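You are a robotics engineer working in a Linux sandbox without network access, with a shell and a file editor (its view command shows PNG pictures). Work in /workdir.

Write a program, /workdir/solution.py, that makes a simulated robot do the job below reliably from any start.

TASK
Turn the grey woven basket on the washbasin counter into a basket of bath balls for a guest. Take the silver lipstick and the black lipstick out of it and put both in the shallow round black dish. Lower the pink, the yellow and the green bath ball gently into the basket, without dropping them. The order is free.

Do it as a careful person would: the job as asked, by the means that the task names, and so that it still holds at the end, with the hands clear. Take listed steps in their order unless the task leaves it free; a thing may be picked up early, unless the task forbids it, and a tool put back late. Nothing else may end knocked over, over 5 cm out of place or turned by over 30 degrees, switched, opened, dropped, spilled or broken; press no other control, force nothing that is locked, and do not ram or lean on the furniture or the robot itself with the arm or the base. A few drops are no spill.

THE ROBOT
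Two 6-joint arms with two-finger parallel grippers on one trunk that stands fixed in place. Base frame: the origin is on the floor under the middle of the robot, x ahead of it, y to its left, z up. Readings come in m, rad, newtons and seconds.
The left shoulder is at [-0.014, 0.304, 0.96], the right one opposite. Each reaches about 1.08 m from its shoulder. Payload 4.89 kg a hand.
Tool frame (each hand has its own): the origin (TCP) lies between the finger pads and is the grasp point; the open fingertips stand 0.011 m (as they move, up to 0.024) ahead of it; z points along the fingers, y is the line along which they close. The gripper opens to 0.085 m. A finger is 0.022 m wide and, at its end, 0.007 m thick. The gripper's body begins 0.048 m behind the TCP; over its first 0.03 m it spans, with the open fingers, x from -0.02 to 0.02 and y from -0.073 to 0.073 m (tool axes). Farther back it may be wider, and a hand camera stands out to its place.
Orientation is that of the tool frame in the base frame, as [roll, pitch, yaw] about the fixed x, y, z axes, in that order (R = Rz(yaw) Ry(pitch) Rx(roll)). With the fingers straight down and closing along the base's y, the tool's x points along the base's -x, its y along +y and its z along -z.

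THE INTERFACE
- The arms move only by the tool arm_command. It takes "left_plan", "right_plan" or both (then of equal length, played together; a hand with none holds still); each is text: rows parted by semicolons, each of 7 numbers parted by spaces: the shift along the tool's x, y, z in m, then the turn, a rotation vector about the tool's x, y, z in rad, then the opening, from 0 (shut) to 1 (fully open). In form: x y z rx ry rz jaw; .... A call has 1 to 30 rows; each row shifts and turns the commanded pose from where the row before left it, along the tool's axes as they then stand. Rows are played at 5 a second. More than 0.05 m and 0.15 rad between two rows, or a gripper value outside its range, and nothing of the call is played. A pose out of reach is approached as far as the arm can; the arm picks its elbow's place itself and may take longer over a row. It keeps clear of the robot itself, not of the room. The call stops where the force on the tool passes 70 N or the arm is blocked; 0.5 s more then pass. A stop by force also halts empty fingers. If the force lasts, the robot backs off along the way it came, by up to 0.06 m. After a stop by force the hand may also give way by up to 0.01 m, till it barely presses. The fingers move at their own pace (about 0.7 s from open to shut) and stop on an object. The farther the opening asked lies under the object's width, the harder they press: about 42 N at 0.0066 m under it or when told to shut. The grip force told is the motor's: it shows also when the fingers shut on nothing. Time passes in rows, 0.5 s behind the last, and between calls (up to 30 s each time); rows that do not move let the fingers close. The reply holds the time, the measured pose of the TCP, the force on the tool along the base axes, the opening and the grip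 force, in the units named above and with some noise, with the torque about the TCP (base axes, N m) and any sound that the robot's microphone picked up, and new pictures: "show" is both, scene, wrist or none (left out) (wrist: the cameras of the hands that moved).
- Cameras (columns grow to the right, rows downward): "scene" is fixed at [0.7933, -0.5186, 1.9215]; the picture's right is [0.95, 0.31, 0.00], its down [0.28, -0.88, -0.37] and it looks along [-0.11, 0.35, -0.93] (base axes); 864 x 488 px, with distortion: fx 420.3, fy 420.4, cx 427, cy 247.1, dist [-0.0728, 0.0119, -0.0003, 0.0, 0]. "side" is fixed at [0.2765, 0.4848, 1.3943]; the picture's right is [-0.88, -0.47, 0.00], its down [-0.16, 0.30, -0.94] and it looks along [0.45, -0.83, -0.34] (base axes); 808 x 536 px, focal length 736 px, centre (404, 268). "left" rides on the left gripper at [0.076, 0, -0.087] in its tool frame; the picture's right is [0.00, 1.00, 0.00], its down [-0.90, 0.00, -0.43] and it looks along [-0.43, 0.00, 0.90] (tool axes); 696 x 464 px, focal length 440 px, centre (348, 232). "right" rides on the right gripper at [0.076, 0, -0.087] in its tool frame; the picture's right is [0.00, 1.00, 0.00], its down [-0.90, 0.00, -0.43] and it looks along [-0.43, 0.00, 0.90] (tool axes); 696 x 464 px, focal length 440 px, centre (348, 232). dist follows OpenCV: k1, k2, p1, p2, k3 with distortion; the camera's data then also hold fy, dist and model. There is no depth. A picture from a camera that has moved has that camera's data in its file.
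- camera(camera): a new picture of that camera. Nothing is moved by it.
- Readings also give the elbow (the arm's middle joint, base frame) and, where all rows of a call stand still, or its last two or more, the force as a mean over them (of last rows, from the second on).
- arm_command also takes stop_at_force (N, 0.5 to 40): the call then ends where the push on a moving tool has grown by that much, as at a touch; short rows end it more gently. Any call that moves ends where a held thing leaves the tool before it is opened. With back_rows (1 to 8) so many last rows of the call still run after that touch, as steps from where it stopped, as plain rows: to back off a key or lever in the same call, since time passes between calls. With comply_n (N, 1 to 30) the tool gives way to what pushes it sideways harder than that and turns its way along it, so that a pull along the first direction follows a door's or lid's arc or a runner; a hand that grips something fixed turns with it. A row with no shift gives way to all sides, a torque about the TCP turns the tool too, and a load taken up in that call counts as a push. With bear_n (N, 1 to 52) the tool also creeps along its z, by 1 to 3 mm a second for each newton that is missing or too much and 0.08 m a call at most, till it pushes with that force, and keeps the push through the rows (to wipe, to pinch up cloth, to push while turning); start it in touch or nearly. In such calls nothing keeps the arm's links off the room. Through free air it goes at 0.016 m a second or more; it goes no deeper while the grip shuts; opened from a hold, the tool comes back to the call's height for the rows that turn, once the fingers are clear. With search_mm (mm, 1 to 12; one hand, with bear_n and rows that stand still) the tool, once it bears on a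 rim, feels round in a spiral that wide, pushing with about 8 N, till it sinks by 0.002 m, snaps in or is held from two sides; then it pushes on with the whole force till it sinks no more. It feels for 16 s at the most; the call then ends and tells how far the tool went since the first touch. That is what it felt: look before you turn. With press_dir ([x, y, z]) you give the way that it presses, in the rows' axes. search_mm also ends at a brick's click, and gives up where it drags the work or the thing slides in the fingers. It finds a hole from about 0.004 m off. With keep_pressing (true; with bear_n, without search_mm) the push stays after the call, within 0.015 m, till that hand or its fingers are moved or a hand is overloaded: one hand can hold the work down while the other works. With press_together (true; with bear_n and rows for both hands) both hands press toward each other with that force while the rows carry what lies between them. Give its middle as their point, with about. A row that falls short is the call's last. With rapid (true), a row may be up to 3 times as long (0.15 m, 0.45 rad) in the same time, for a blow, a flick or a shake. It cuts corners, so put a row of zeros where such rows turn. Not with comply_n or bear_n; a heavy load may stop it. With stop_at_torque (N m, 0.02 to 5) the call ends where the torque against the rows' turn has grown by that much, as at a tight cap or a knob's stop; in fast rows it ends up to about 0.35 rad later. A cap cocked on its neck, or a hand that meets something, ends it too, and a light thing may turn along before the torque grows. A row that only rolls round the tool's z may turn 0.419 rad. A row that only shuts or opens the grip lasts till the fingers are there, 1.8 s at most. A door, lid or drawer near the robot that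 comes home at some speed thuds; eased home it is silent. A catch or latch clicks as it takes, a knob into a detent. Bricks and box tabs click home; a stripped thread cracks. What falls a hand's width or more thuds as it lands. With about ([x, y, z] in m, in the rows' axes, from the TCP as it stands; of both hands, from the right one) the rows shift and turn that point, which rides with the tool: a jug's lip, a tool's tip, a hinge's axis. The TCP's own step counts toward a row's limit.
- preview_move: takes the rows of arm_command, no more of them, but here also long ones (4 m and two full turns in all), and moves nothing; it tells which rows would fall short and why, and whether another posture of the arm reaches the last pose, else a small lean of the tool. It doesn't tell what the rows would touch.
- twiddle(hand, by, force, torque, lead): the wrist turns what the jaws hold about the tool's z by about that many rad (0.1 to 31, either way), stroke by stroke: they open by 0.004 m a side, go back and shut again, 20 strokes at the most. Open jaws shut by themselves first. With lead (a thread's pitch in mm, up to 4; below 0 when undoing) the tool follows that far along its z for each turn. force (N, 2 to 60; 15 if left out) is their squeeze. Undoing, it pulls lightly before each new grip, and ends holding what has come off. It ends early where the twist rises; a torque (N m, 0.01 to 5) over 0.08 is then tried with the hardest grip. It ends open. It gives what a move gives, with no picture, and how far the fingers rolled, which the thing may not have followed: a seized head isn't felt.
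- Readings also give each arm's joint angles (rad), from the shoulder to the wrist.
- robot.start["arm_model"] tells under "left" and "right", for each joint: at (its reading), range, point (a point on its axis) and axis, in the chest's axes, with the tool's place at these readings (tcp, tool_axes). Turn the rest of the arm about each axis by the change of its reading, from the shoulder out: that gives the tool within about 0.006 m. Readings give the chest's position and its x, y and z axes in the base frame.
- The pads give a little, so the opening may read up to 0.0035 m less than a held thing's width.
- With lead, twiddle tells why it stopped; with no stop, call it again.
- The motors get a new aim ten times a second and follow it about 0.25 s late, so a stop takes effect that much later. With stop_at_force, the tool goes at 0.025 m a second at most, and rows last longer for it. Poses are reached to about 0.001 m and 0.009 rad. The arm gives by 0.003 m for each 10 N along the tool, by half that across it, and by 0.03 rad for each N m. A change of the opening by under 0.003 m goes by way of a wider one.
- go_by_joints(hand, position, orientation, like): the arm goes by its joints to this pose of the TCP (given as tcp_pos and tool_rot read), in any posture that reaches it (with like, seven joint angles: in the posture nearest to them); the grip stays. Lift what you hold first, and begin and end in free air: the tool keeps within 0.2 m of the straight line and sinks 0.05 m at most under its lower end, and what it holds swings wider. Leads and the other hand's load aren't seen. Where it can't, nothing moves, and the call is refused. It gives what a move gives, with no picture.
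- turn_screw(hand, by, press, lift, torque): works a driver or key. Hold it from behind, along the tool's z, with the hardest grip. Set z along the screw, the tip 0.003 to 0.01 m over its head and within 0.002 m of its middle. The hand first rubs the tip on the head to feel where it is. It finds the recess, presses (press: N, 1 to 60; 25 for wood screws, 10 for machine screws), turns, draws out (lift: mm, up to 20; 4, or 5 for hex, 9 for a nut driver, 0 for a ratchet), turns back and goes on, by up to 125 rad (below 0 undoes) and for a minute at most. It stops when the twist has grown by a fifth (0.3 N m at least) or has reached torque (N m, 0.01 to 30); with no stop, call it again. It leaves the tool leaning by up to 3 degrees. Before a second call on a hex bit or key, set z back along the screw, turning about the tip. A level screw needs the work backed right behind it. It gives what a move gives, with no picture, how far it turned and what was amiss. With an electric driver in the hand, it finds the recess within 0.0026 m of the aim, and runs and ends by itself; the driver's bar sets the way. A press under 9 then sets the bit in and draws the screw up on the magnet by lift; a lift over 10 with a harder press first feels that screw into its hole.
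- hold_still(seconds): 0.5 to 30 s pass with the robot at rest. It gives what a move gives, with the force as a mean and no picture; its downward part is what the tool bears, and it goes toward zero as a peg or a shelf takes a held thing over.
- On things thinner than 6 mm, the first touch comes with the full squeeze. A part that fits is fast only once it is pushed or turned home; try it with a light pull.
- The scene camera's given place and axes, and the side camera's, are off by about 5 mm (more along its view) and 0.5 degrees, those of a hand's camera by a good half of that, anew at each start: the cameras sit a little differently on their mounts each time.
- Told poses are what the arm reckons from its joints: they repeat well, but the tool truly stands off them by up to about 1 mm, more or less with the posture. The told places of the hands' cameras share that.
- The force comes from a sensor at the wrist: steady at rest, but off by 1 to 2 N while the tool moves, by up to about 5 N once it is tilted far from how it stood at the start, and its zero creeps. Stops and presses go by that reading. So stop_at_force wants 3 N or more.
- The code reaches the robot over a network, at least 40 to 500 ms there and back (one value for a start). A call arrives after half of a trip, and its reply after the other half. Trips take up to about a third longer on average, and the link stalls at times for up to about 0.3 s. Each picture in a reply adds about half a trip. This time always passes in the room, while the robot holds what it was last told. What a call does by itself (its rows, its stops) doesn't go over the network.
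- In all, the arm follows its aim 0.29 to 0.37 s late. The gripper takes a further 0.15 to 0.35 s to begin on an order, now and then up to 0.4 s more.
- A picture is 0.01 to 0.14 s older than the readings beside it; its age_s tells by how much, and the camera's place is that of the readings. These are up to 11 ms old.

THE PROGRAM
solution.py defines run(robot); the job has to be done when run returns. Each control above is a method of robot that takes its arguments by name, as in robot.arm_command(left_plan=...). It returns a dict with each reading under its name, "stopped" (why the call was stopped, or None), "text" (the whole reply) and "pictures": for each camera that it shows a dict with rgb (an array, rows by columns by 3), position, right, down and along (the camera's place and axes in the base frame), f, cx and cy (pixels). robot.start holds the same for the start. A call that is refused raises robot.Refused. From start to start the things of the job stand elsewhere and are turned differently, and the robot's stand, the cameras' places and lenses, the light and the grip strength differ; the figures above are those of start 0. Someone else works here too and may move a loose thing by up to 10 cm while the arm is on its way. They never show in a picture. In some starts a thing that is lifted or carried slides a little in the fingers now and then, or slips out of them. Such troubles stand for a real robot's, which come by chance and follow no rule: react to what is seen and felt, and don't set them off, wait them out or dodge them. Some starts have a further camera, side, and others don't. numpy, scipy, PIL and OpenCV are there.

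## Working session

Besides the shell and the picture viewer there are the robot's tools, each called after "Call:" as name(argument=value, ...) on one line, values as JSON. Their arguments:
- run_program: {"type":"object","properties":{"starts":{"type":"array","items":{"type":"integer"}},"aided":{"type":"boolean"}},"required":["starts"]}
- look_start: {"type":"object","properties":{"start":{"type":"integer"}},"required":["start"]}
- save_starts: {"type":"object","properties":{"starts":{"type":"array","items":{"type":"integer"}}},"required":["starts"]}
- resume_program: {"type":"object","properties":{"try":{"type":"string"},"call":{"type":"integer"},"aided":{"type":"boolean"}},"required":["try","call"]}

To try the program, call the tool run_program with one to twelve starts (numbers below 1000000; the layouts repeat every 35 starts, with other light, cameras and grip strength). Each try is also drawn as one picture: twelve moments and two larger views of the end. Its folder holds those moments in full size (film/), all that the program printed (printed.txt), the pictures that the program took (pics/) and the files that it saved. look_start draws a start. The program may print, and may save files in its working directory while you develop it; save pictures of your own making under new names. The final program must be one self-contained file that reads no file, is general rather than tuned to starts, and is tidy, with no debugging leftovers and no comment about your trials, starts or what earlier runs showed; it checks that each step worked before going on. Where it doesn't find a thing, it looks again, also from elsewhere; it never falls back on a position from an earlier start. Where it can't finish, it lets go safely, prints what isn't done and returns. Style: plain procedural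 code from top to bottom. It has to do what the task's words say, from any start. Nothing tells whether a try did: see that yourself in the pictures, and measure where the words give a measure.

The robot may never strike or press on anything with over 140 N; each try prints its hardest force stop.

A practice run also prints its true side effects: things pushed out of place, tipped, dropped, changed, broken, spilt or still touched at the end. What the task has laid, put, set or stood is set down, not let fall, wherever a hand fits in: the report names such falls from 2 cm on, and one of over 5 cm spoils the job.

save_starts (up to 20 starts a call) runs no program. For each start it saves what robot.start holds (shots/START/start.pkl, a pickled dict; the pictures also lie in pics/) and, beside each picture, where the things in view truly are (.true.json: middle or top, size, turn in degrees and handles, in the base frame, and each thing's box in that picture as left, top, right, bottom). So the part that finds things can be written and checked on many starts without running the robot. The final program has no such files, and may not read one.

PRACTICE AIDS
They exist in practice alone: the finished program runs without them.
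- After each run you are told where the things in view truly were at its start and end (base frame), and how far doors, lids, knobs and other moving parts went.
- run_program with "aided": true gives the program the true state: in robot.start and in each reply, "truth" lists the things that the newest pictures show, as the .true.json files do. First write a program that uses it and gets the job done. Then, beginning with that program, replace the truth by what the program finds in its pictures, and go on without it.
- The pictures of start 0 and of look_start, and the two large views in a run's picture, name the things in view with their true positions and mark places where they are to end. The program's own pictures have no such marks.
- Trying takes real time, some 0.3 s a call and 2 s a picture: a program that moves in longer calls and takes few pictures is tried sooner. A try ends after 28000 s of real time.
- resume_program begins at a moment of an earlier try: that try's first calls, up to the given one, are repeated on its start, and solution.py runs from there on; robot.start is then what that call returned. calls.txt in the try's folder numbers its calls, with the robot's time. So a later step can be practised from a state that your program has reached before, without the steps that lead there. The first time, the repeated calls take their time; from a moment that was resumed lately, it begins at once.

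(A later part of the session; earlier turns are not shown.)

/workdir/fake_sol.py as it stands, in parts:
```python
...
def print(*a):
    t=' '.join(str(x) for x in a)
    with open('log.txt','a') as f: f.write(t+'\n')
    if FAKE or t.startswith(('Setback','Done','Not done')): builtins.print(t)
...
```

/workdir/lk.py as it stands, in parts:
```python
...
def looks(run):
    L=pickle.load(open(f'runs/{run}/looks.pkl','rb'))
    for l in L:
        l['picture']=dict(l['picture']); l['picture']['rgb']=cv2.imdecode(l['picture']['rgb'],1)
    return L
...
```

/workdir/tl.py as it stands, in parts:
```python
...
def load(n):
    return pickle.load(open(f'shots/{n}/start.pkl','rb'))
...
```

Call:
run_program(starts=[10503,10510,10511,10528,10531,10533,10500,10504,10513,10519,10526,10529])

```text
start 10503: the program ran to its end; ended at 371 s after 186 calls; force stops 0; side effects: none; picture: runs/037_start10503/film.png
truly, at the start (base frame, m): lipstick middle [0.824, 0.048, 0.887], turned -80.0 degrees; ring dish middle [0.96, 0.041, 0.912], turned -90.0 degrees; lipstick middle [0.78, 0.018, 0.887], turned -80.0 degrees; bath fizzer middle [0.676, 0.064, 0.874], turned -130.0 degrees; woven basket middle [0.8, 0.06, 0.894], turned -90.0 degrees; bath fizzer middle [0.592, 0.08, 0.874], turned -103.0 degrees; bath fizzer middle [0.638, -0.011, 0.874], turned -5.0 degrees; candle glass middle [0.648, 0.358, 1.117], turned -90.0 degrees; room spray bottle middle [0.654, 0.233, 1.179], turned -160.0 degrees; first aid tin middle [0.612, 0.468, 1.111], turned -90.0 degrees; first aid tin lid middle [0.612, 0.468, 1.155], turned to -0.0 degrees (shut 0.0, open 100.0); scent refill box middle [0.715, 0.228, 1.169], turned -84.0 degrees; toothpaste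 box middle [0.634, 0.564, 1.13], turned -87.0 degrees; green purge knob middle [0.589, 0.456, 1.352], turned to 0.0 degrees (shut 0.0, open 90.0); heater stop valve middle [0.638, 0.421, 1.378], turned to 90.0 degrees (shut 0.0, open 90.0)
truly, at the end (base frame, m): lipstick middle [0.944, 0.04, 0.888], turned -75.0 degrees; ring dish middle [0.96, 0.041, 0.912], turned -90.0 degrees; lipstick middle [0.959, 0.072, 0.888], turned -33.0 degrees; bath fizzer middle [0.797, 0.024, 0.878], turned 131.0 degrees; woven basket middle [0.774, 0.045, 0.894], turned -90.0 degrees; bath fizzer middle [0.753, 0.08, 0.878], turned -48.0 degrees; bath fizzer middle [0.749, 0.011, 0.878], turned -20.0 degrees; candle glass middle [0.648, 0.358, 1.117], turned -90.0 degrees; room spray bottle middle [0.654, 0.233, 1.179], turned -160.0 degrees; first aid tin middle [0.612, 0.468, 1.111], turned -90.0 degrees; first aid tin lid middle [0.612, 0.468, 1.155], turned to -0.0 degrees (shut 0.0, open 100.0); scent refill box middle [0.715, 0.228, 1.169], turned -84.0 degrees; toothpaste box middle [0.634, 0.564, 1.13], turned -87.0 degrees; green purge knob middle [0.589, 0.456, 1.352], turned to 0.0 degrees (shut 0.0, open 90.0); heater stop valve middle [0.638, 0.421, 1.378], turned to 90.0 degrees (shut 0.0, open 90.0)
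truly, parts that move: first aid tin lid turns from 0 (shut) to 100 (open) degrees: -0 at the start, -0 to -0 on the way, -0 at the end; green purge knob turns from 0 (shut) to 90 (open) degrees: 0 at the start, 0 to 0 on the way, 0 at the end; heater stop valve turns from 0 (shut) to 90 (open) degrees: 90 at the start, 90 to 90 on the way, 90 at the end; soap dispenser pump slides from 0 (shut) to 14 (open) mm: -0 at the start, -0 to -0 on the way, -0 at the end
Done: the lipsticks are in the dish, the balls in the basket.

start 10510: the program ran to its end; ended at 322 s after 159 calls; force stops 0; side effects: none; picture: runs/037_start10510/film.png
truly, at the start (base frame, m): lipstick middle [0.874, -0.102, 0.887], turned -80.0 degrees; ring dish middle [1.01, -0.109, 0.912], turned -90.0 degrees; bath fizzer middle [0.735, 0.018, 0.874], turned 42.0 degrees; woven basket middle [0.85, -0.09, 0.894], turned -90.0 degrees; bath fizzer middle [0.74, -0.063, 0.874], turned 13.0 degrees; bath fizzer middle [0.658, -0.105, 0.874], turned 117.0 degrees; first aid tin middle [0.662, 0.318, 1.111], turned -90.0 degrees; first aid tin lid middle [0.662, 0.318, 1.155], turned to -0.0 degrees (shut 0.0, open 100.0); candle glass middle [0.698, 0.208, 1.117], turned -90.0 degrees; toothpaste box middle [0.684, 0.414, 1.13], turned -87.0 degrees; green purge knob middle [0.639, 0.306, 1.352], turned to 0.0 degrees (shut 0.0, open 90.0); eucalyptus lotion bottle middle [0.765, 0.302, 1.159], turned -70.0 degrees; room spray bottle middle [0.704, 0.083, 1.179], turned -160.0 degrees; eucalyptus lotion bottle cap middle [0.765, 0.302, 1.237], turned -70.0 degrees; toilet roll middle [0.65, 0.608, 1.126], turned 110.0 degrees; heater stop valve middle [0.688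, 0.271, 1.378], turned to 90.0 degrees (shut 0.0, open 90.0)
truly, at the end (base frame, m): lipstick middle [0.994, -0.099, 0.888], turned -65.0 degrees; ring dish middle [1.01, -0.109, 0.912], turned -90.0 degrees; lipstick middle [0.994, -0.136, 0.888], turned -40.0 degrees; bath fizzer middle [0.828, -0.112, 0.887], turned -64.0 degrees; woven basket middle [0.845, -0.091, 0.894], turned -91.0 degrees; bath fizzer middle [0.869, -0.125, 0.878], turned 5.0 degrees; bath fizzer middle [0.86, -0.075, 0.878], turned 38.0 degrees; first aid tin middle [0.662, 0.318, 1.111], turned -90.0 degrees; first aid tin lid middle [0.662, 0.318, 1.155], turned to -0.0 degrees (shut 0.0, open 100.0); candle glass middle [0.698, 0.208, 1.117], turned -90.0 degrees; toothpaste box middle [0.684, 0.414, 1.13], turned -87.0 degrees; green purge knob middle [0.639, 0.306, 1.352], turned to 0.0 degrees (shut 0.0, open 90.0); eucalyptus lotion bottle middle [0.765, 0.302, 1.159], turned -70.0 degrees; room spray bottle middle [0.704, 0.083, 1.179], turned -160.0 degrees; eucalyptus lotion bottle cap middle [0.765, 0.302, 1.237], turned -70.0 degrees; toilet roll middle [0.65, 0.608, 1.126], turned 110.0 degrees
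truly, parts that move: first aid tin lid turns from 0 (shut) to 100 (open) degrees: -0 at the start, -0 to -0 on the way, -0 at the end; green purge knob turns from 0 (shut) to 90 (open) degrees: 0 at the start, 0 to 0 on the way, 0 at the end; heater stop valve turns from 0 (shut) to 90 (open) degrees: 90 at the start, 90 to 90 on the way, 90 at the end; soap dispenser pump slides from 0 (shut) to 14 (open) mm: -0 at the start, -0 to -0 on the way, -0 at the end
Setback: the grip missed
Done: the lipsticks are in the dish, the balls in the basket.

start 10511: the program ran to its end; ended at 263 s after 137 calls; force stops 0; side effects: none; picture: runs/037_start10511/film.png
truly, at the start (base frame, m): lipstick middle [0.808, -0.287, 0.887], turned 39.0 degrees; ring dish middle [0.92, -0.437, 0.912], turned -135.0 degrees; lipstick middle [0.855, -0.311, 0.887], turned 39.0 degrees; bath fizzer middle [0.742, -0.105, 0.874], turned 143.0 degrees; woven basket middle [0.809, -0.314, 0.894], turned 29.0 degrees; bath fizzer middle [0.683, -0.158, 0.874], turned -147.0 degrees; bath fizzer middle [0.665, -0.262, 0.874], turned -125.0 degrees
truly, at the end (base frame, m): lipstick middle [0.905, -0.428, 0.888], turned -110.0 degrees; ring dish middle [0.92, -0.437, 0.912], turned -135.0 degrees; lipstick middle [0.936, -0.412, 0.888], turned -1.0 degrees; bath fizzer middle [0.812, -0.281, 0.878], turned 52.0 degrees; woven basket middle [0.809, -0.312, 0.894], turned 30.0 degrees; bath fizzer middle [0.797, -0.338, 0.878], turned -170.0 degrees; bath fizzer middle [0.847, -0.318, 0.878], turned -161.0 degrees
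truly, parts that move: soap dispenser pump slides from 0 (shut) to 14 (open) mm: -0 at the start, -0 to -0 on the way, -0 at the end; first aid tin lid turns from 0 (shut) to 100 (open) degrees: -0 at the start, -0 to -0 on the way, -0 at the end
Done: the lipsticks are in the dish, the balls in the basket.

start 10528: the program ran to its end; ended at 487 s after 252 calls; force stops 0; side effects: none; picture: runs/037_start10528/film.png
truly, at the start (base frame, m): lipstick middle [0.824, 0.248, 0.887], turned -80.0 degrees; ring dish middle [0.96, 0.241, 0.912], turned -90.0 degrees; bath fizzer middle [0.634, 0.364, 0.874], turned -73.0 degrees; woven basket middle [0.8, 0.26, 0.894], turned -90.0 degrees; bath fizzer middle [0.668, 0.28, 0.874], turned -80.0 degrees; bath fizzer middle [0.689, 0.184, 0.874], turned -16.0 degrees; room spray bottle middle [0.654, 0.433, 1.179], turned -160.0 degrees; scent refill box middle [0.715, 0.428, 1.169], turned -84.0 degrees; candle glass middle [0.648, 0.558, 1.117], turned -90.0 degrees; first aid tin lid middle [0.612, 0.668, 1.155], turned to -0.0 degrees (shut 0.0, open 100.0); first aid tin middle [0.612, 0.668, 1.111], turned -90.0 degrees; eucalyptus lotion bottle cap middle [0.715, 0.652, 1.237], turned -70.0 degrees; eucalyptus lotion bottle middle [0.715, 0.652, 1.159], turned -70.0 degrees; toothpaste box middle [0.634, 0.764, 1.13], turned -87.0 degrees
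truly, at the end (base frame, m): lipstick middle [0.942, 0.23, 0.888], turned -80.0 degrees; ring dish middle [0.96, 0.241, 0.912], turned -90.0 degrees; lipstick middle [0.956, 0.26, 0.888], turned -137.0 degrees; bath fizzer middle [0.767, 0.243, 0.888], turned -153.0 degrees; woven basket middle [0.789, 0.26, 0.894], turned -91.0 degrees; bath fizzer middle [0.814, 0.241, 0.878], turned -113.0 degrees; bath fizzer middle [0.767, 0.295, 0.878], turned -38.0 degrees; room spray bottle middle [0.654, 0.433, 1.179], turned -160.0 degrees; scent refill box middle [0.715, 0.428, 1.169], turned -84.0 degrees; candle glass middle [0.648, 0.558, 1.117], turned -90.0 degrees; first aid tin lid middle [0.612, 0.668, 1.155], turned to -0.0 degrees (shut 0.0, open 100.0); first aid tin middle [0.612, 0.668, 1.111], turned -90.0 degrees; eucalyptus lotion bottle cap middle [0.715, 0.652, 1.237], turned -70.0 degrees; eucalyptus lotion bottle middle [0.715, 0.652, 1.159], turned -70.0 degrees; toothpaste box middle [0.634, 0.764, 1.13], turned -87.0 degrees
truly, parts that move: first aid tin lid turns from 0 (shut) to 100 (open) degrees: -0 at the start, -0 to -0 on the way, -0 at the end; soap dispenser pump slides from 0 (shut) to 14 (open) mm: -0 at the start, -0 to -0 on the way, -0 at the end
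Setback: the grip missed
Done: the lipsticks are in the dish, the balls in the basket.

start 10531: the program ran to its end; ended at 353 s after 164 calls; force stops 0; side effects: none; picture: runs/037_start10531/film.png
truly, at the start (base frame, m): lipstick middle [0.803, 0.027, 0.887], turned -63.0 degrees; ring dish middle [0.96, 0.041, 0.912], turned -90.0 degrees; lipstick middle [0.77, -0.014, 0.887], turned -63.0 degrees; bath fizzer middle [0.639, 0.162, 0.874], turned 60.0 degrees; woven basket middle [0.777, 0.032, 0.894], turned -73.0 degrees; bath fizzer middle [0.63, 0.08, 0.874], turned -90.0 degrees; bath fizzer middle [0.648, -0.006, 0.874], turned 143.0 degrees; room spray bottle middle [0.654, 0.233, 1.179], turned -160.0 degrees; spray trigger middle [0.645, 0.258, 1.238], turned to -0.0 degrees (shut 0.0, open 22.0); candle glass middle [0.648, 0.358, 1.117], turned -90.0 degrees; scent refill box middle [0.715, 0.228, 1.169], turned -84.0 degrees; first aid tin lid middle [0.612, 0.468, 1.155], turned to -0.0 degrees (shut 0.0, open 100.0); first aid tin middle [0.612, 0.468, 1.111], turned -90.0 degrees; heater stop valve middle [0.638, 0.421, 1.378], turned to 90.0 degrees (shut 0.0, open 90.0); eucalyptus lotion bottle middle [0.715, 0.452, 1.159], turned -70.0 degrees; toothpaste box middle [0.634, 0.564, 1.13], turned -87.0 degrees
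truly, at the end (base frame, m): lipstick middle [0.943, 0.051, 0.888], turned -34.0 degrees; ring dish middle [0.96, 0.041, 0.912], turned -90.0 degrees; lipstick middle [0.977, 0.068, 0.888], turned -164.0 degrees; bath fizzer middle [0.793, 0.05, 0.888], turned -55.0 degrees; woven basket middle [0.774, 0.033, 0.894], turned -73.0 degrees; bath fizzer middle [0.742, 0.06, 0.878], turned -74.0 degrees; bath fizzer middle [0.809, 0.006, 0.878], turned 116.0 degrees; room spray bottle middle [0.654, 0.233, 1.179], turned -160.0 degrees; spray trigger middle [0.645, 0.258, 1.238], turned to -0.0 degrees (shut 0.0, open 22.0); candle glass middle [0.648, 0.358, 1.117], turned -90.0 degrees; scent refill box middle [0.715, 0.228, 1.169], turned -84.0 degrees; first aid tin lid middle [0.612, 0.468, 1.155], turned to -0.0 degrees (shut 0.0, open 100.0); first aid tin middle [0.612, 0.468, 1.111], turned -90.0 degrees; heater stop valve middle [0.638, 0.421, 1.378], turned to 90.0 degrees (shut 0.0, open 90.0); eucalyptus lotion bottle middle [0.715, 0.452, 1.159], turned -70.0 degrees; toothpaste box middle [0.634, 0.564, 1.13], turned -87.0 degrees
truly, parts that move: spray trigger turns from 0 (shut) to 22 (open) degrees: -0 at the start, -0 to -0 on the way, -0 at the end; first aid tin lid turns from 0 (shut) to 100 (open) degrees: -0 at the start, -0 to -0 on the way, -0 at the end; heater stop valve turns from 0 (shut) to 90 (open) degrees: 90 at the start, 90 to 90 on the way, 90 at the end; soap dispenser pump slides from 0 (shut) to 14 (open) mm: -0 at the start, -0 to -0 on the way, -0 at the end
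Done: the lipsticks are in the dish, the balls in the basket.

start 10533: the program ran to its end; ended at 441 s after 193 calls; force stops 0; side effects: none; picture: runs/037_start10533/film.png
truly, at the start (base frame, m): lipstick middle [0.864, 0.023, 0.887], turned 27.0 degrees; ring dish middle [1.01, -0.009, 0.912], turned -90.0 degrees; lipstick middle [0.906, -0.01, 0.887], turned 27.0 degrees; bath fizzer middle [0.667, 0.116, 0.874], turned 58.0 degrees; woven basket middle [0.86, -0.003, 0.894], turned 17.0 degrees; bath fizzer middle [0.669, 0.029, 0.874], turned -9.0 degrees; bath fizzer middle [0.677, -0.041, 0.874], turned 88.0 degrees; first aid tin middle [0.662, 0.418, 1.111], turned -90.0 degrees; candle glass middle [0.698, 0.308, 1.117], turned -90.0 degrees; first aid tin lid middle [0.662, 0.418, 1.155], turned to -0.0 degrees (shut 0.0, open 100.0); room spray bottle middle [0.704, 0.183, 1.179], turned -160.0 degrees; toothpaste box middle [0.684, 0.514, 1.13], turned -87.0 degrees; eucalyptus lotion bottle middle [0.765, 0.402, 1.159], turned -70.0 degrees; scent refill box middle [0.765, 0.178, 1.169], turned -84.0 degrees
truly, at the end (base frame, m): ring dish middle [1.01, -0.009, 0.912], turned -90.0 degrees; bath fizzer middle [0.882, -0.021, 0.878], turned 35.0 degrees; woven basket middle [0.86, -0.003, 0.894], turned 17.0 degrees; bath fizzer middle [0.823, 0.011, 0.878], turned -58.0 degrees; bath fizzer middle [0.836, -0.038, 0.878], turned 120.0 degrees; first aid tin middle [0.662, 0.418, 1.111], turned -90.0 degrees; candle glass middle [0.698, 0.308, 1.117], turned -90.0 degrees; first aid tin lid middle [0.662, 0.418, 1.155], turned to -0.0 degrees (shut 0.0, open 100.0); room spray bottle middle [0.704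, 0.183, 1.179], turned -160.0 degrees; toothpaste box middle [0.684, 0.514, 1.13], turned -87.0 degrees; eucalyptus lotion bottle middle [0.765, 0.402, 1.159], turned -70.0 degrees; scent refill box middle [0.765, 0.178, 1.169], turned -84.0 degrees
truly, parts that move: first aid tin lid turns from 0 (shut) to 100 (open) degrees: -0 at the start, -0 to -0 on the way, -0 at the end; soap dispenser pump slides from 0 (shut) to 14 (open) mm: -0 at the start, -0 to -0 on the way, -0 at the end
Done: the lipsticks are in the dish, the balls in the basket.

start 10500: the program ran to its end; ended at 292 s after 143 calls; force stops 0; side effects: none; picture: runs/037_start10500/film.png
truly, at the start (base frame, m): ring dish middle [0.92, -0.437, 0.912], turned -135.0 degrees; bath fizzer middle [0.815, -0.167, 0.874], turned -134.0 degrees; woven basket middle [0.82, -0.311, 0.894], turned -135.0 degrees; bath fizzer middle [0.65, -0.204, 0.874], turned -65.0 degrees; bath fizzer middle [0.707, -0.276, 0.874], turned -38.0 degrees; lipstick cap middle [0.776, -0.327, 0.904], turned -125.0 degrees
truly, at the end (base frame, m): lipstick middle [0.932, -0.419, 0.888], turned -123.0 degrees; ring dish middle [0.92, -0.437, 0.912], turned -135.0 degrees; lipstick middle [0.895, -0.428, 0.888], turned -10.0 degrees; bath fizzer middle [0.788, -0.305, 0.878], turned 126.0 degrees; woven basket middle [0.819, -0.31, 0.894], turned -135.0 degrees; bath fizzer middle [0.842, -0.31, 0.878], turned -64.0 degrees; bath fizzer middle [0.812, -0.351, 0.878], turned -51.0 degrees
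truly, parts that move: soap dispenser pump slides from 0 (shut) to 14 (open) mm: -0 at the start, -0 to -0 on the way, -0 at the end; spray trigger turns from 0 (shut) to 22 (open) degrees: -0 at the start, -0 to -0 on the way, -0 at the end; left vanity door turns from 0 (shut) to 88 (open) degrees: 0 at the start, 0 to 0 on the way, 0 at the end
Setback: the grip missed
Done: the lipsticks are in the dish, the balls in the basket.

start 10504: the program ran to its end; ended at 317 s after 161 calls; force stops 0; side effects: none; picture: runs/037_start10504/film.png
truly, at the start (base frame, m): lipstick middle [0.811, -0.245, 0.887], turned 150.0 degrees; ring dish middle [0.92, -0.437, 0.912], turned -135.0 degrees; bath fizzer middle [0.759, -0.111, 0.874], turned 97.0 degrees; woven basket middle [0.836, -0.235, 0.894], turned 140.0 degrees; bath fizzer middle [0.727, -0.185, 0.874], turned -45.0 degrees; bath fizzer middle [0.67, -0.235, 0.874], turned -51.0 degrees; room spray bottle middle [0.839, -0.086, 1.179], turned 155.0 degrees
truly, at the end (base frame, m): lipstick middle [0.931, -0.419, 0.888], turned 57.0 degrees; ring dish middle [0.92, -0.437, 0.912], turned -135.0 degrees; lipstick middle [0.899, -0.419, 0.888], turned -173.0 degrees; bath fizzer middle [0.809, -0.24, 0.878], turned 110.0 degrees; woven basket middle [0.838, -0.232, 0.894], turned 141.0 degrees; bath fizzer middle [0.866, -0.234, 0.878], turned -97.0 degrees; bath fizzer middle [0.829, -0.192, 0.878], turned -53.0 degrees; room spray bottle middle [0.839, -0.086, 1.179], turned 155.0 degrees
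truly, parts that move: spray trigger turns from 0 (shut) to 22 (open) degrees: -0 at the start, -0 to -0 on the way, -0 at the end; soap dispenser pump slides from 0 (shut) to 14 (open) mm: -0 at the start, -0 to -0 on the way, -0 at the end; first aid tin lid turns from 0 (shut) to 100 (open) degrees: -0 at the start, -0 to -0 on the way, -0 at the end
Done: the lipsticks are in the dish, the balls in the basket.

start 10513: the program ran to its end; ended at 262 s after 138 calls; force stops 0; side effects: none; picture: runs/037_start10513/film.png
truly, at the start (base frame, m): ring dish middle [0.896, -0.467, 0.912], turned 118.0 degrees; bath fizzer middle [0.778, -0.212, 0.874], turned -135.0 degrees; woven basket middle [0.801, -0.343, 0.894], turned -139.0 degrees; bath fizzer middle [0.714, -0.247, 0.874], turned -135.0 degrees; bath fizzer middle [0.659, -0.297, 0.874], turned -56.0 degrees
truly, at the end (base frame, m): lipstick middle [0.85, -0.474, 0.888], turned -129.0 degrees; ring dish middle [0.866, -0.462, 0.912], turned 121.0 degrees; lipstick middle [0.888, -0.453, 0.888], turned -137.0 degrees; bath fizzer middle [0.774, -0.34, 0.893], turned 146.0 degrees; woven basket middle [0.799, -0.342, 0.894], turned -140.0 degrees; bath fizzer middle [0.823, -0.34, 0.878], turned 155.0 degrees; bath fizzer middle [0.792, -0.381, 0.878], turned -97.0 degrees
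truly, parts that move: spray trigger turns from 0 (shut) to 22 (open) degrees: -0 at the start, -0 to -0 on the way, -0 at the end; soap dispenser pump slides from 0 (shut) to 14 (open) mm: -0 at the start, -0 to -0 on the way, -0 at the end; first aid tin lid turns from 0 (shut) to 100 (open) degrees: -0 at the start, -0 to -0 on the way, -0 at the end
Done: the lipsticks are in the dish, the balls in the basket.

start 10519: the program ran to its end; ended at 291 s after 143 calls; force stops 0; side effects: none; picture: runs/037_start10519/film.png
truly, at the start (base frame, m): lipstick middle [0.795, -0.279, 0.887], turned 44.0 degrees; ring dish middle [0.92, -0.437, 0.912], turned -135.0 degrees; lipstick middle [0.844, -0.299, 0.887], turned 44.0 degrees; bath fizzer middle [0.627, -0.209, 0.874], turned 54.0 degrees; woven basket middle [0.798, -0.306, 0.894], turned 34.0 degrees; bath fizzer middle [0.738, -0.107, 0.874], turned 117.0 degrees; bath fizzer middle [0.686, -0.247, 0.874], turned -135.0 degrees
truly, at the end (base frame, m): lipstick middle [0.903, -0.436, 0.888], turned -132.0 degrees; ring dish middle [0.92, -0.437, 0.912], turned -135.0 degrees; lipstick middle [0.941, -0.429, 0.888], turned -7.0 degrees; bath fizzer middle [0.85, -0.316, 0.878], turned 27.0 degrees; woven basket middle [0.81, -0.311, 0.894], turned 32.0 degrees; bath fizzer middle [0.808, -0.277, 0.887], turned -173.0 degrees; bath fizzer middle [0.799, -0.334, 0.878], turned -97.0 degrees
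truly, parts that move: spray trigger turns from 0 (shut) to 22 (open) degrees: -0 at the start, -0 to -0 on the way, -0 at the end; soap dispenser pump slides from 0 (shut) to 14 (open) mm: -0 at the start, -0 to -0 on the way, -0 at the end; left vanity door turns from 0 (shut) to 88 (open) degrees: 0 at the start, 0 to 0 on the way, 0 at the end
Done: the lipsticks are in the dish, the balls in the basket.

start 10526: the program ran to its end; ended at 281 s after 144 calls; force stops 0; side effects: none; picture: runs/037_start10526/film.png
truly, at the start (base frame, m): ring dish middle [0.905, -0.4, 0.912], turned -34.0 degrees; bath fizzer middle [0.794, -0.133, 0.874], turned -76.0 degrees; woven basket middle [0.782, -0.312, 0.894], turned -130.0 degrees; bath fizzer middle [0.714, -0.177, 0.874], turned -135.0 degrees; bath fizzer middle [0.66, -0.247, 0.874], turned -33.0 degrees; room spray bottle middle [0.839, -0.086, 1.179], turned 155.0 degrees; spray trigger middle [0.851, -0.061, 1.238], turned to -0.0 degrees (shut 0.0, open 22.0); scent refill box middle [0.879, -0.132, 1.169], turned -129.0 degrees
truly, at the end (base frame, m): lipstick middle [0.897, -0.349, 0.888], turned -155.0 degrees; ring dish middle [0.896, -0.371, 0.912], turned -32.0 degrees; lipstick middle [0.885, -0.388, 0.888], turned -122.0 degrees; bath fizzer middle [0.751, -0.311, 0.887], turned 36.0 degrees; woven basket middle [0.783, -0.314, 0.894], turned -129.0 degrees; bath fizzer middle [0.806, -0.304, 0.878], turned 161.0 degrees; bath fizzer middle [0.783, -0.354, 0.878], turned 19.0 degrees; room spray bottle middle [0.839, -0.086, 1.179], turned 155.0 degrees; spray trigger middle [0.851, -0.061, 1.238], turned to -0.0 degrees (shut 0.0, open 22.0); scent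 refill box middle [0.879, -0.132, 1.169], turned -129.0 degrees
truly, parts that move: spray trigger turns from 0 (shut) to 22 (open) degrees: -0 at the start, -0 to -0 on the way, -0 at the end; soap dispenser pump slides from 0 (shut) to 14 (open) mm: -0 at the start, -0 to -0 on the way, -0 at the end; first aid tin lid turns from 0 (shut) to 100 (open) degrees: -0 at the start, -0 to -0 on the way, -0 at the end
Done: the lipsticks are in the dish, the balls in the basket.

start 10529: the program ran to its end; ended at 343 s after 151 calls; force stops 0; side effects: none; picture: runs/037_start10529/film.png
truly, at the start (base frame, m): lipstick middle [0.793, -0.372, 0.887], turned -125.0 degrees; ring dish middle [0.885, -0.473, 0.912], turned -135.0 degrees; bath fizzer middle [0.709, -0.138, 0.874], turned 85.0 degrees; woven basket middle [0.785, -0.346, 0.894], turned -135.0 degrees; bath fizzer middle [0.679, -0.212, 0.874], turned -135.0 degrees; bath fizzer middle [0.729, -0.261, 0.874], turned -64.0 degrees; spray trigger middle [0.815, -0.096, 1.238], turned to -0.0 degrees (shut 0.0, open 22.0); room spray bottle middle [0.804, -0.121, 1.179], turned 155.0 degrees
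truly, at the end (base frame, m): lipstick middle [0.867, -0.474, 0.888], turned -125.0 degrees; ring dish middle [0.885, -0.473, 0.912], turned -135.0 degrees; lipstick middle [0.901, -0.449, 0.888], turned 0.0 degrees; bath fizzer middle [0.782, -0.319, 0.878], turned 108.0 degrees; woven basket middle [0.787, -0.345, 0.894], turned -135.0 degrees; bath fizzer middle [0.827, -0.338, 0.878], turned -145.0 degrees; bath fizzer middle [0.784, -0.372, 0.878], turned -175.0 degrees; spray trigger middle [0.815, -0.096, 1.238], turned to -0.0 degrees (shut 0.0, open 22.0); room spray bottle middle [0.804, -0.121, 1.179], turned 155.0 degrees
truly, parts that move: spray trigger turns from 0 (shut) to 22 (open) degrees: -0 at the start, -0 to -0 on the way, -0 at the end; soap dispenser pump slides from 0 (shut) to 14 (open) mm: -0 at the start, -0 to -0 on the way, -0 at the end; first aid tin lid turns from 0 (shut) to 100 (open) degrees: -0 at the start, -0 to -0 on the way, -0 at the end
Setback: the grip missed
Done: the lipsticks are in the dish, the balls in the basket.
```

```bash
cd /workdir; python3 - <<'E'
import pickle,glob,numpy as np
for f in sorted(glob.glob('runs/*/looks.pkl')):
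    if int(f[5:8])<13 or int(f[5:8]) in (15,16,17): continue
    L=pickle.load(open(f,'rb'))
    for l in L[::-1]:
        T=l['truth'] or []; b=[t for t in T if 'woven' in t.get('name','')]; B=[t for t in T if 'fizzer' in t.get('name','')]
        if b and len(B)==3:
            b=b[0]; a=np.radians(b['yaw']); R=np.array([[np.cos(a),np.sin(a)],[-np.sin(a),np.cos(a)]])
            print(f[5:-10],[(*(R@(np.array(t['centre'][:2])-b['centre'][:2])*1e3).round().astype(int).tolist(),round((t['centre'][2]-.878)*1e3),'t%d'%t.get('tilt',0)) for t in B], [t['size'] for t in B if t['centre'][2]>.882]); break
E
```

```text
013_start28 [(13, 19, 0, 't0'), (-33, -5, 0, 't0'), (35, -25, 0, 't0')] []
013_start3 [(-23, -16, 0, 't0'), (13, 26, 0, 't0'), (32, -22, 0, 't0')] []
013_start33 [(26, 11, 0, 't0'), (-29, 25, 0, 't0'), (-33, -26, 0, 't0')] []
013_start4 [(14, 17, 9, 't38'), (-25, -15, 0, 't0'), (35, -25, 0, 't0')] [[0.05, 0.05, 0.047]]
014_start40 [(16, 28, 9, 't35'), (34, -25, 0, 't0'), (-15, -19, 0, 't0')] [[0.05, 0.05, 0.047]]
014_start41 [(-15, -26, 0, 't0'), (25, 19, 0, 't0'), (-34, 25, 0, 't0')] []
014_start42 [(11, 23, 8, 't32'), (-28, -18, 0, 't0'), (32, -25, 0, 't0')] [[0.05, 0.05, 0.047]]
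014_start43 [(12, 26, 9, 't36'), (-24, -15, 0, 't0'), (33, -25, 0, 't0')] [[0.05, 0.05, 0.047]]
014_start44 [(9, 18, 0, 't0'), (-23, -21, 0, 't0'), (34, -25, 0, 't0')] []
014_start45 [(17, -16, 10, 't47'), (35, 25, 0, 't0'), (-21, 15, 0, 't0')] [[0.05, 0.05, 0.047]]
014_start46 [(9, 26, 9, 't36'), (-23, -16, 0, 't0'), (29, -26, 0, 't0')] [[0.05, 0.05, 0.047]]
014_start47 [(10, 26, 9, 't34'), (-23, -19, 0, 't0'), (34, -26, 0, 't0')] [[0.05, 0.05, 0.047]]
014_start48 [(-23, 22, 0, 't0'), (23, -16, 0, 't0'), (-34, -26, 0, 't0')] []
014_start49 [(21, -24, 0, 't0'), (-34, 26, 0, 't0'), (-29, -26, 0, 't0')] []
018_start52 [(-11, -26, 8, 't32'), (24, 16, 0, 't0'), (-35, 26, 0, 't0')] [[0.05, 0.05, 0.047]]
018_start60 [(16, -25, 0, 't0'), (-22, 16, 0, 't0'), (33, 25, 0, 't0')] []
018_start61 [(17, 26, 9, 't40'), (-19, -18, 0, 't0'), (34, -25, 0, 't0')] [[0.05, 0.05, 0.047]]
018_start62 [(-12, -25, 9, 't32'), (23, 19, 0, 't0'), (-35, 25, 0, 't0')] [[0.05, 0.05, 0.047]]
018_start64 [(10, 20, 0, 't0'), (33, -25, 0, 't0'), (-23, -20, 0, 't0')] []
018_start65 [(16, -30, 9, 't39'), (-26, 11, 0, 't0'), (30, 25, 0, 't0')] [[0.05, 0.05, 0.047]]
018_start66 [(14, -25, 0, 't0'), (-26, 19, 0, 't0'), (34, 25, 0, 't0')] []
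018_start67 [(12, -28, 8, 't31'), (-23, 17, 0, 't0'), (28, 25, 0, 't0')] [[0.05, 0.05, 0.047]]
018_start69 [(24, 25, 0, 't0'), (35, -25, 0, 't0'), (-22, -17, 0, 't0')] []
021_start60 [(18, -25, 0, 't0'), (-24, 16, 0, 't0'), (33, 25, 0, 't0')] []
021_start66 [(12, -26, 0, 't0'), (-21, 15, 0, 't0'), (33, 24, 0, 't0')] []
021_start85 [(25, 15, 0, 't0'), (-9, -23, 9, 't37'), (-33, 26, 0, 't0')] [[0.05, 0.05, 0.047]]
021_start86 [(6, -23, 10, 't43'), (30, 24, 0, 't0'), (-28, 21, 0, 't0')] [[0.05, 0.05, 0.047]]
021_start88 [(-12, 28, 8, 't31'), (-32, -25, 0, 't0'), (20, -18, 0, 't0')] [[0.05, 0.05, 0.047]]
021_start89 [(-25, 18, 0, 't0'), (9, -18, 0, 't0'), (32, 24, 0, 't0')] []
021_start90 [(-19, 23, 9, 't44'), (24, -17, 0, 't0'), (-33, -26, 0, 't0')] [[0.05, 0.05, 0.047]]
021_start91 [(28, 17, 0, 't0'), (-7, -20, 0, 't0'), (-31, 25, 0, 't0')] []
021_start92 [(-7, 21, 0, 't0'), (24, -17, 0, 't0'), (-31, -24, 0, 't0')] []
021_start93 [(10, -27, 9, 't34'), (30, 26, 0, 't0'), (-24, 14, 0, 't0')] [[0.05, 0.05, 0.047]]
021_start94 [(8, -24, 9, 't37'), (-25, 20, 0, 't0'), (32, 25, 0, 't0')] [[0.05, 0.05, 0.047]]
022_start60 [(17, -24, 0, 't0'), (-22, 18, 0, 't0'), (33, 26, 0, 't0')] []
026_start1008 [(-116, -164, -4, 't0'), (-32, -130, -4, 't0'), (64, -109, -4, 't0')] []
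026_start1016 [(12, -29, 9, 't42'), (-27, 10, 0, 't0'), (28, 26, 0, 't0')] [[0.05, 0.05, 0.047]]
026_start1042 [(-8, -19, 0, 't0'), (30, 24, 0, 't0'), (-33, 26, 0, 't0')] []
026_start2109 [(8, 19, 0, 't0'), (33, -25, 0, 't0'), (-26, -19, 0, 't0')] []
026_start2111 [(-7, 24, 0, 't0'), (23, -16, 0, 't0'), (-27, -25, 0, 't0')] []
026_start2115 [(-11, -24, 0, 't0'), (20, 14, 0, 't0'), (-32, 22, 0, 't0')] []
026_start2120 [(-7, 25, 9, 't35'), (24, -18, 0, 't0'), (-28, -26, 0, 't0')] [[0.05, 0.05, 0.047]]
026_start2128 [(21, -26, 0, 't0'), (-15, 25, 0, 't0'), (-36, -21, 0, 't0')] []
031_start1008 [(32, -24, 0, 't0'), (-1, 25, 0, 't0'), (-36, -23, 0, 't0')] []
031_start2128 [(10, 20, 0, 't0'), (34, -25, 0, 't0'), (-35, -19, 0, 't0')] []
031_start3503 [(-6, -22, 0, 't0'), (26, 15, 0, 't0'), (-33, 21, 0, 't0')] []
031_start3510 [(-18, -29, 9, 't41'), (22, 15, 0, 't0'), (-31, 25, 0, 't0')] [[0.05, 0.05, 0.047]]
031_start3528 [(11, 22, 9, 't39'), (-26, -18, 0, 't0'), (28, -25, 0, 't0')] [[0.05, 0.05, 0.047]]
031_start3531 [(19, -17, 14, 't36'), (35, 25, 0, 't0'), (-20, 17, 0, 't0')] [[0.05, 0.05, 0.047]]
031_start3533 [(24, 16, 0, 't0'), (-32, -25, 0, 't0'), (-30, 25, 0, 't0')] []
031_start3563 [(-11, 26, 9, 't37'), (30, -19, 0, 't0'), (-34, -25, 0, 't0')] [[0.05, 0.05, 0.047]]
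031_start3598 [(37, 29, 9, 't54'), (-19, 3, 0, 't0'), (31, -25, 0, 't0')] [[0.05, 0.05, 0.047]]
031_start3633 [(-11, 23, 9, 't36'), (33, 0, 0, 't0'), (-36, -25, 0, 't0')] [[0.05, 0.05, 0.047]]
031_start3668 [(16, 23, 0, 't0'), (-25, -13, 0, 't0'), (28, -25, 0, 't0')] []
031_start3703 [(-12, 26, 0, 't0'), (26, -22, 0, 't0'), (-36, -23, 0, 't0')] []
032_start1008 [(22, -25, 0, 't0'), (-1, 25, 0, 't0'), (-35, -22, 0, 't0')] []
032_start3528 [(24, -25, 6, 't69'), (6, 25, 0, 't0'), (-35, -22, 0, 't0')] [[0.05, 0.05, 0.047]]
032_start3533 [(21, -21, 0, 't0'), (-31, -25, 0, 't0'), (-34, 24, 0, 't0')] []
032_start3598 [(35, -25, 0, 't0'), (-2, 15, 0, 't0'), (-34, -22, 0, 't0')] []
032_start3668 [(8, 17, 0, 't0'), (-25, -21, 0, 't0'), (35, -25, 0, 't0')] []
032_start60 [(11, 19, 0, 't0'), (-21, -20, 0, 't0'), (35, -25, 0, 't0')] []
036_start3503 [(21, 23, 0, 't0'), (34, -25, 0, 't0'), (-25, -20, 0, 't0')] []
036_start3510 [(19, -23, 0, 't0'), (34, 25, 0, 't0'), (-16, 20, 0, 't0')] []
036_start3533 [(17, 24, 0, 't0'), (-34, 25, 0, 't0'), (-35, -26, 0, 't0')] []
036_start3563 [(-18, 25, 0, 't0'), (31, -22, 0, 't0'), (-35, -25, 0, 't0')] []
036_start3598 [(-17, 28, 9, 't40'), (27, -21, 0, 't0'), (-36, -22, 0, 't0')] [[0.05, 0.05, 0.047]]
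036_start64 [(28, 29, 10, 't54'), (32, -26, 0, 't0'), (-18, 10, 0, 't0')] [[0.05, 0.05, 0.047]]
036_start7011 [(21, 25, 0, 't0'), (-22, -16, 0, 't0'), (30, -26, 0, 't0')] []
036_start89 [(-31, 26, 0, 't0'), (-23, -25, 0, 't0'), (18, 14, 0, 't0')] []
```

View /workdir/runs/037_start10513/film.png

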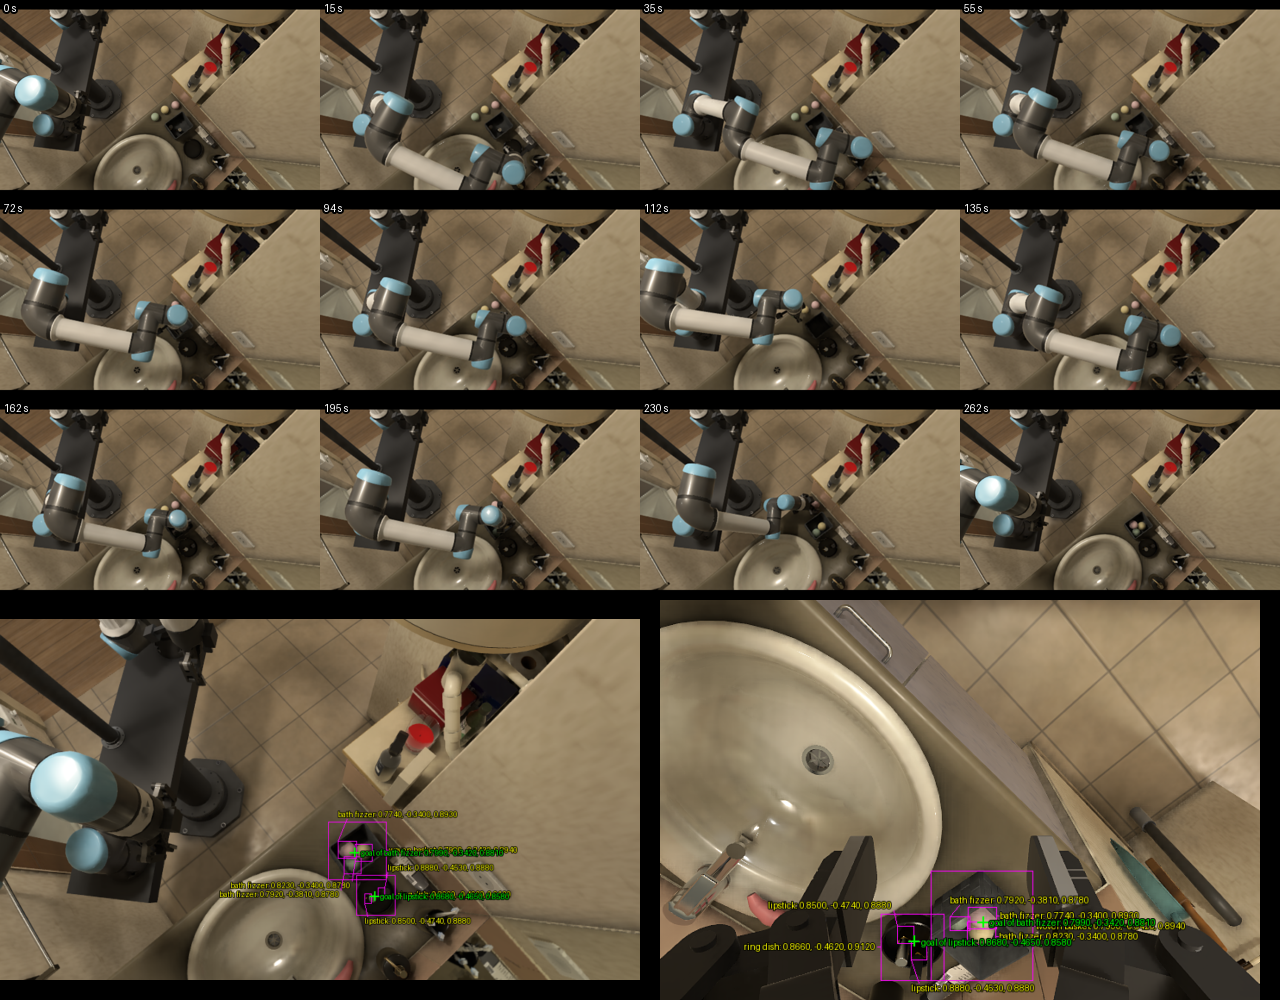

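```bash
cd /workdir; cat pv.py; ls runs/037_start10513/pics | head -50; ls runs/037_start10533/pics | tail -8; ls runs/037_start10513/film
```

```text
"""pv.py RUN scale cols name.. : sheet of a run's own pictures -> v/pv.png"""
import sys,cv2,numpy as np,glob
run,scale,cols=sys.argv[1],float(sys.argv[2]),int(sys.argv[3]); ims=[]
for n in sys.argv[4:]:
    f=sorted(glob.glob(f'runs/{run}/pics/*[tf].png'))[int(n)] if n.startswith('-') else glob.glob(f'runs/{run}/pics/{int(n):03d}_*.png')[0]
    im=cv2.imread(f); im=(255*(im/255)**.75).astype(np.uint8); im=cv2.resize(im,(int(696*scale),int(464*scale)),interpolation=cv2.INTER_AREA); cv2.putText(im,f.split('/')[-1][:-4],(4,16),0,.55,(0,255,255),2); ims.append(im)
while len(ims)%cols: ims.append(0*ims[0])
cv2.imwrite('v/pv.png',np.vstack([np.hstack(ims[i:i+cols]) for i in range(0,len(ims),cols)]))
000_left.json
000_left.png
000_right.json
000_right.png
000_scene.json
000_scene.png
000_side.json
000_side.png
001_scene.json
001_scene.png
004_right.json
004_right.png
006_right.json
006_right.png
011_right.json
011_right.png
023_right.json
023_right.png
025_right.json
025_right.png
029_right.json
029_right.png
035_right.json
035_right.png
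040_right.json
040_right.png
052_right.json
052_right.png
056_right.json
056_right.png
062_right.json
062_right.png
067_right.json
067_right.png
079_right.json
079_right.png
089_right.json
089_right.png
093_right.json
093_right.png
104_right.json
104_right.png
106_right.json
106_right.png
117_right.json
117_right.png
120_right.json
120_right.png
131_right.json
131_right.png
214_right.json
214_right.png
217_right.json
217_right.png
228_right.json
228_right.png
230_right.json
230_right.png
00_0s.png
01_15s.png
02_35s.png
03_55s.png
04_72s.png
05_94s.png
06_112s.png
07_135s.png
08_162s.png
09_195s.png
10_230s.png
11_262s.png
```

View /workdir/runs/037_start10533/film.png

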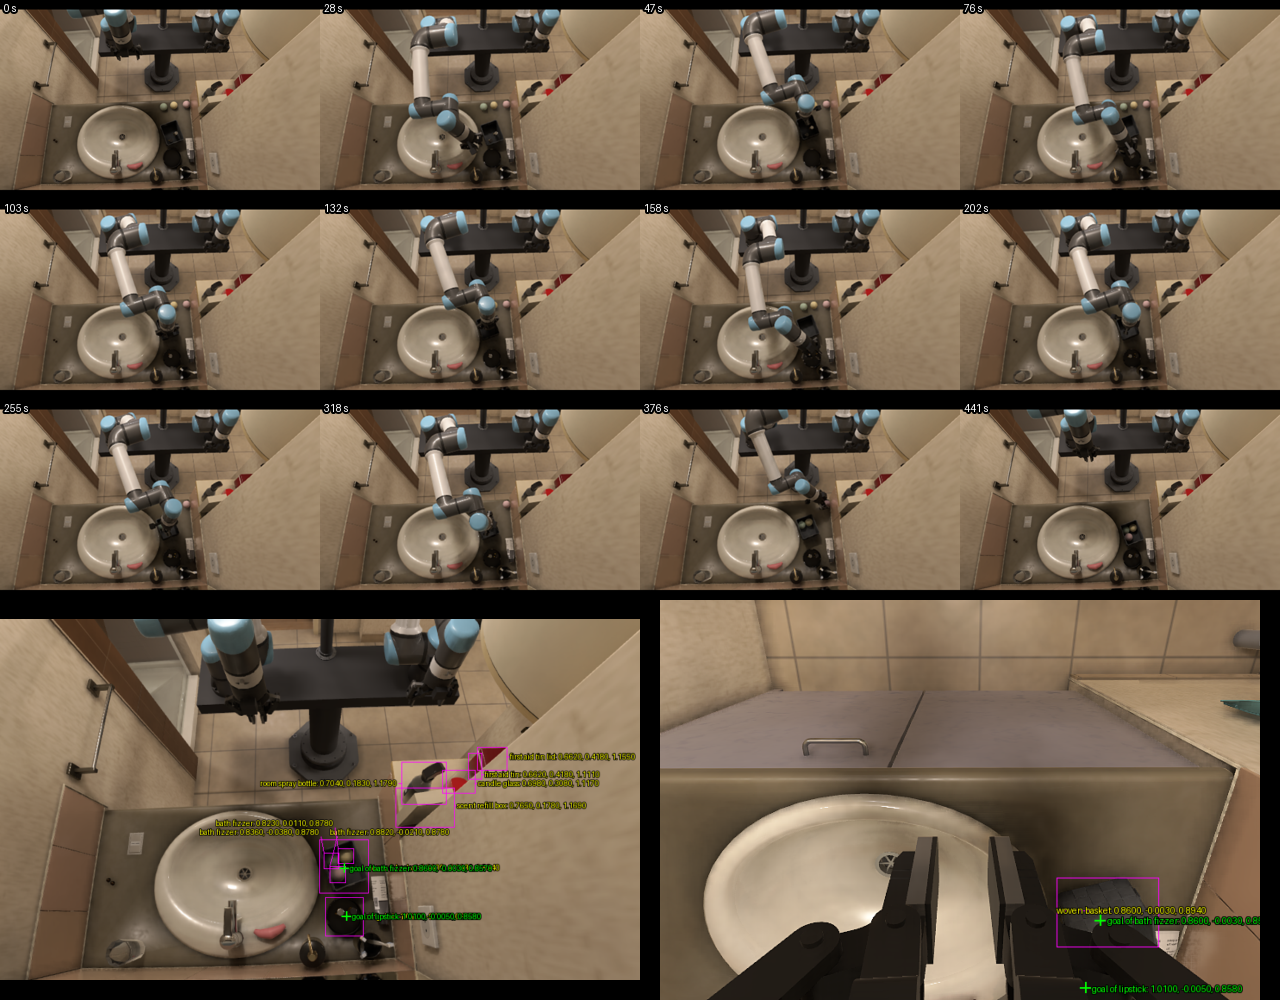

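```bash
cd /workdir; ls runs/037_start10526/pics | grep png | tr '\n' ' '; python3 pv.py 037_start10533 1 2 -1 -2; cp v/pv.png v/a.png; python3 pv.py 037_start10513 .6 3 4 6 11 23 25 29; cp v/pv.png v/b.png; python3 pv.py 037_start10526 .6 3 $(ls runs/037_start10526/pics | grep right.png | sed -n 2,7p | cut -c1-3 | sed 's/^0*//'); cp v/pv.png v/c.png
```

```text
000_left.png 000_right.png 000_scene.png 000_side.png 001_scene.png 004_right.png 006_right.png 009_right.png 013_right.png 023_right.png 027_right.png 033_right.png 037_right.png 047_right.png 051_right.png 057_right.png 061_right.png 073_right.png 083_right.png 087_right.png 098_right.png 100_right.png 111_right.png 113_right.png 124_right.png 128_right.png 138_right.png 147_right.png 151_right.png 161_right.png 173_right.png 175_right.png 
```

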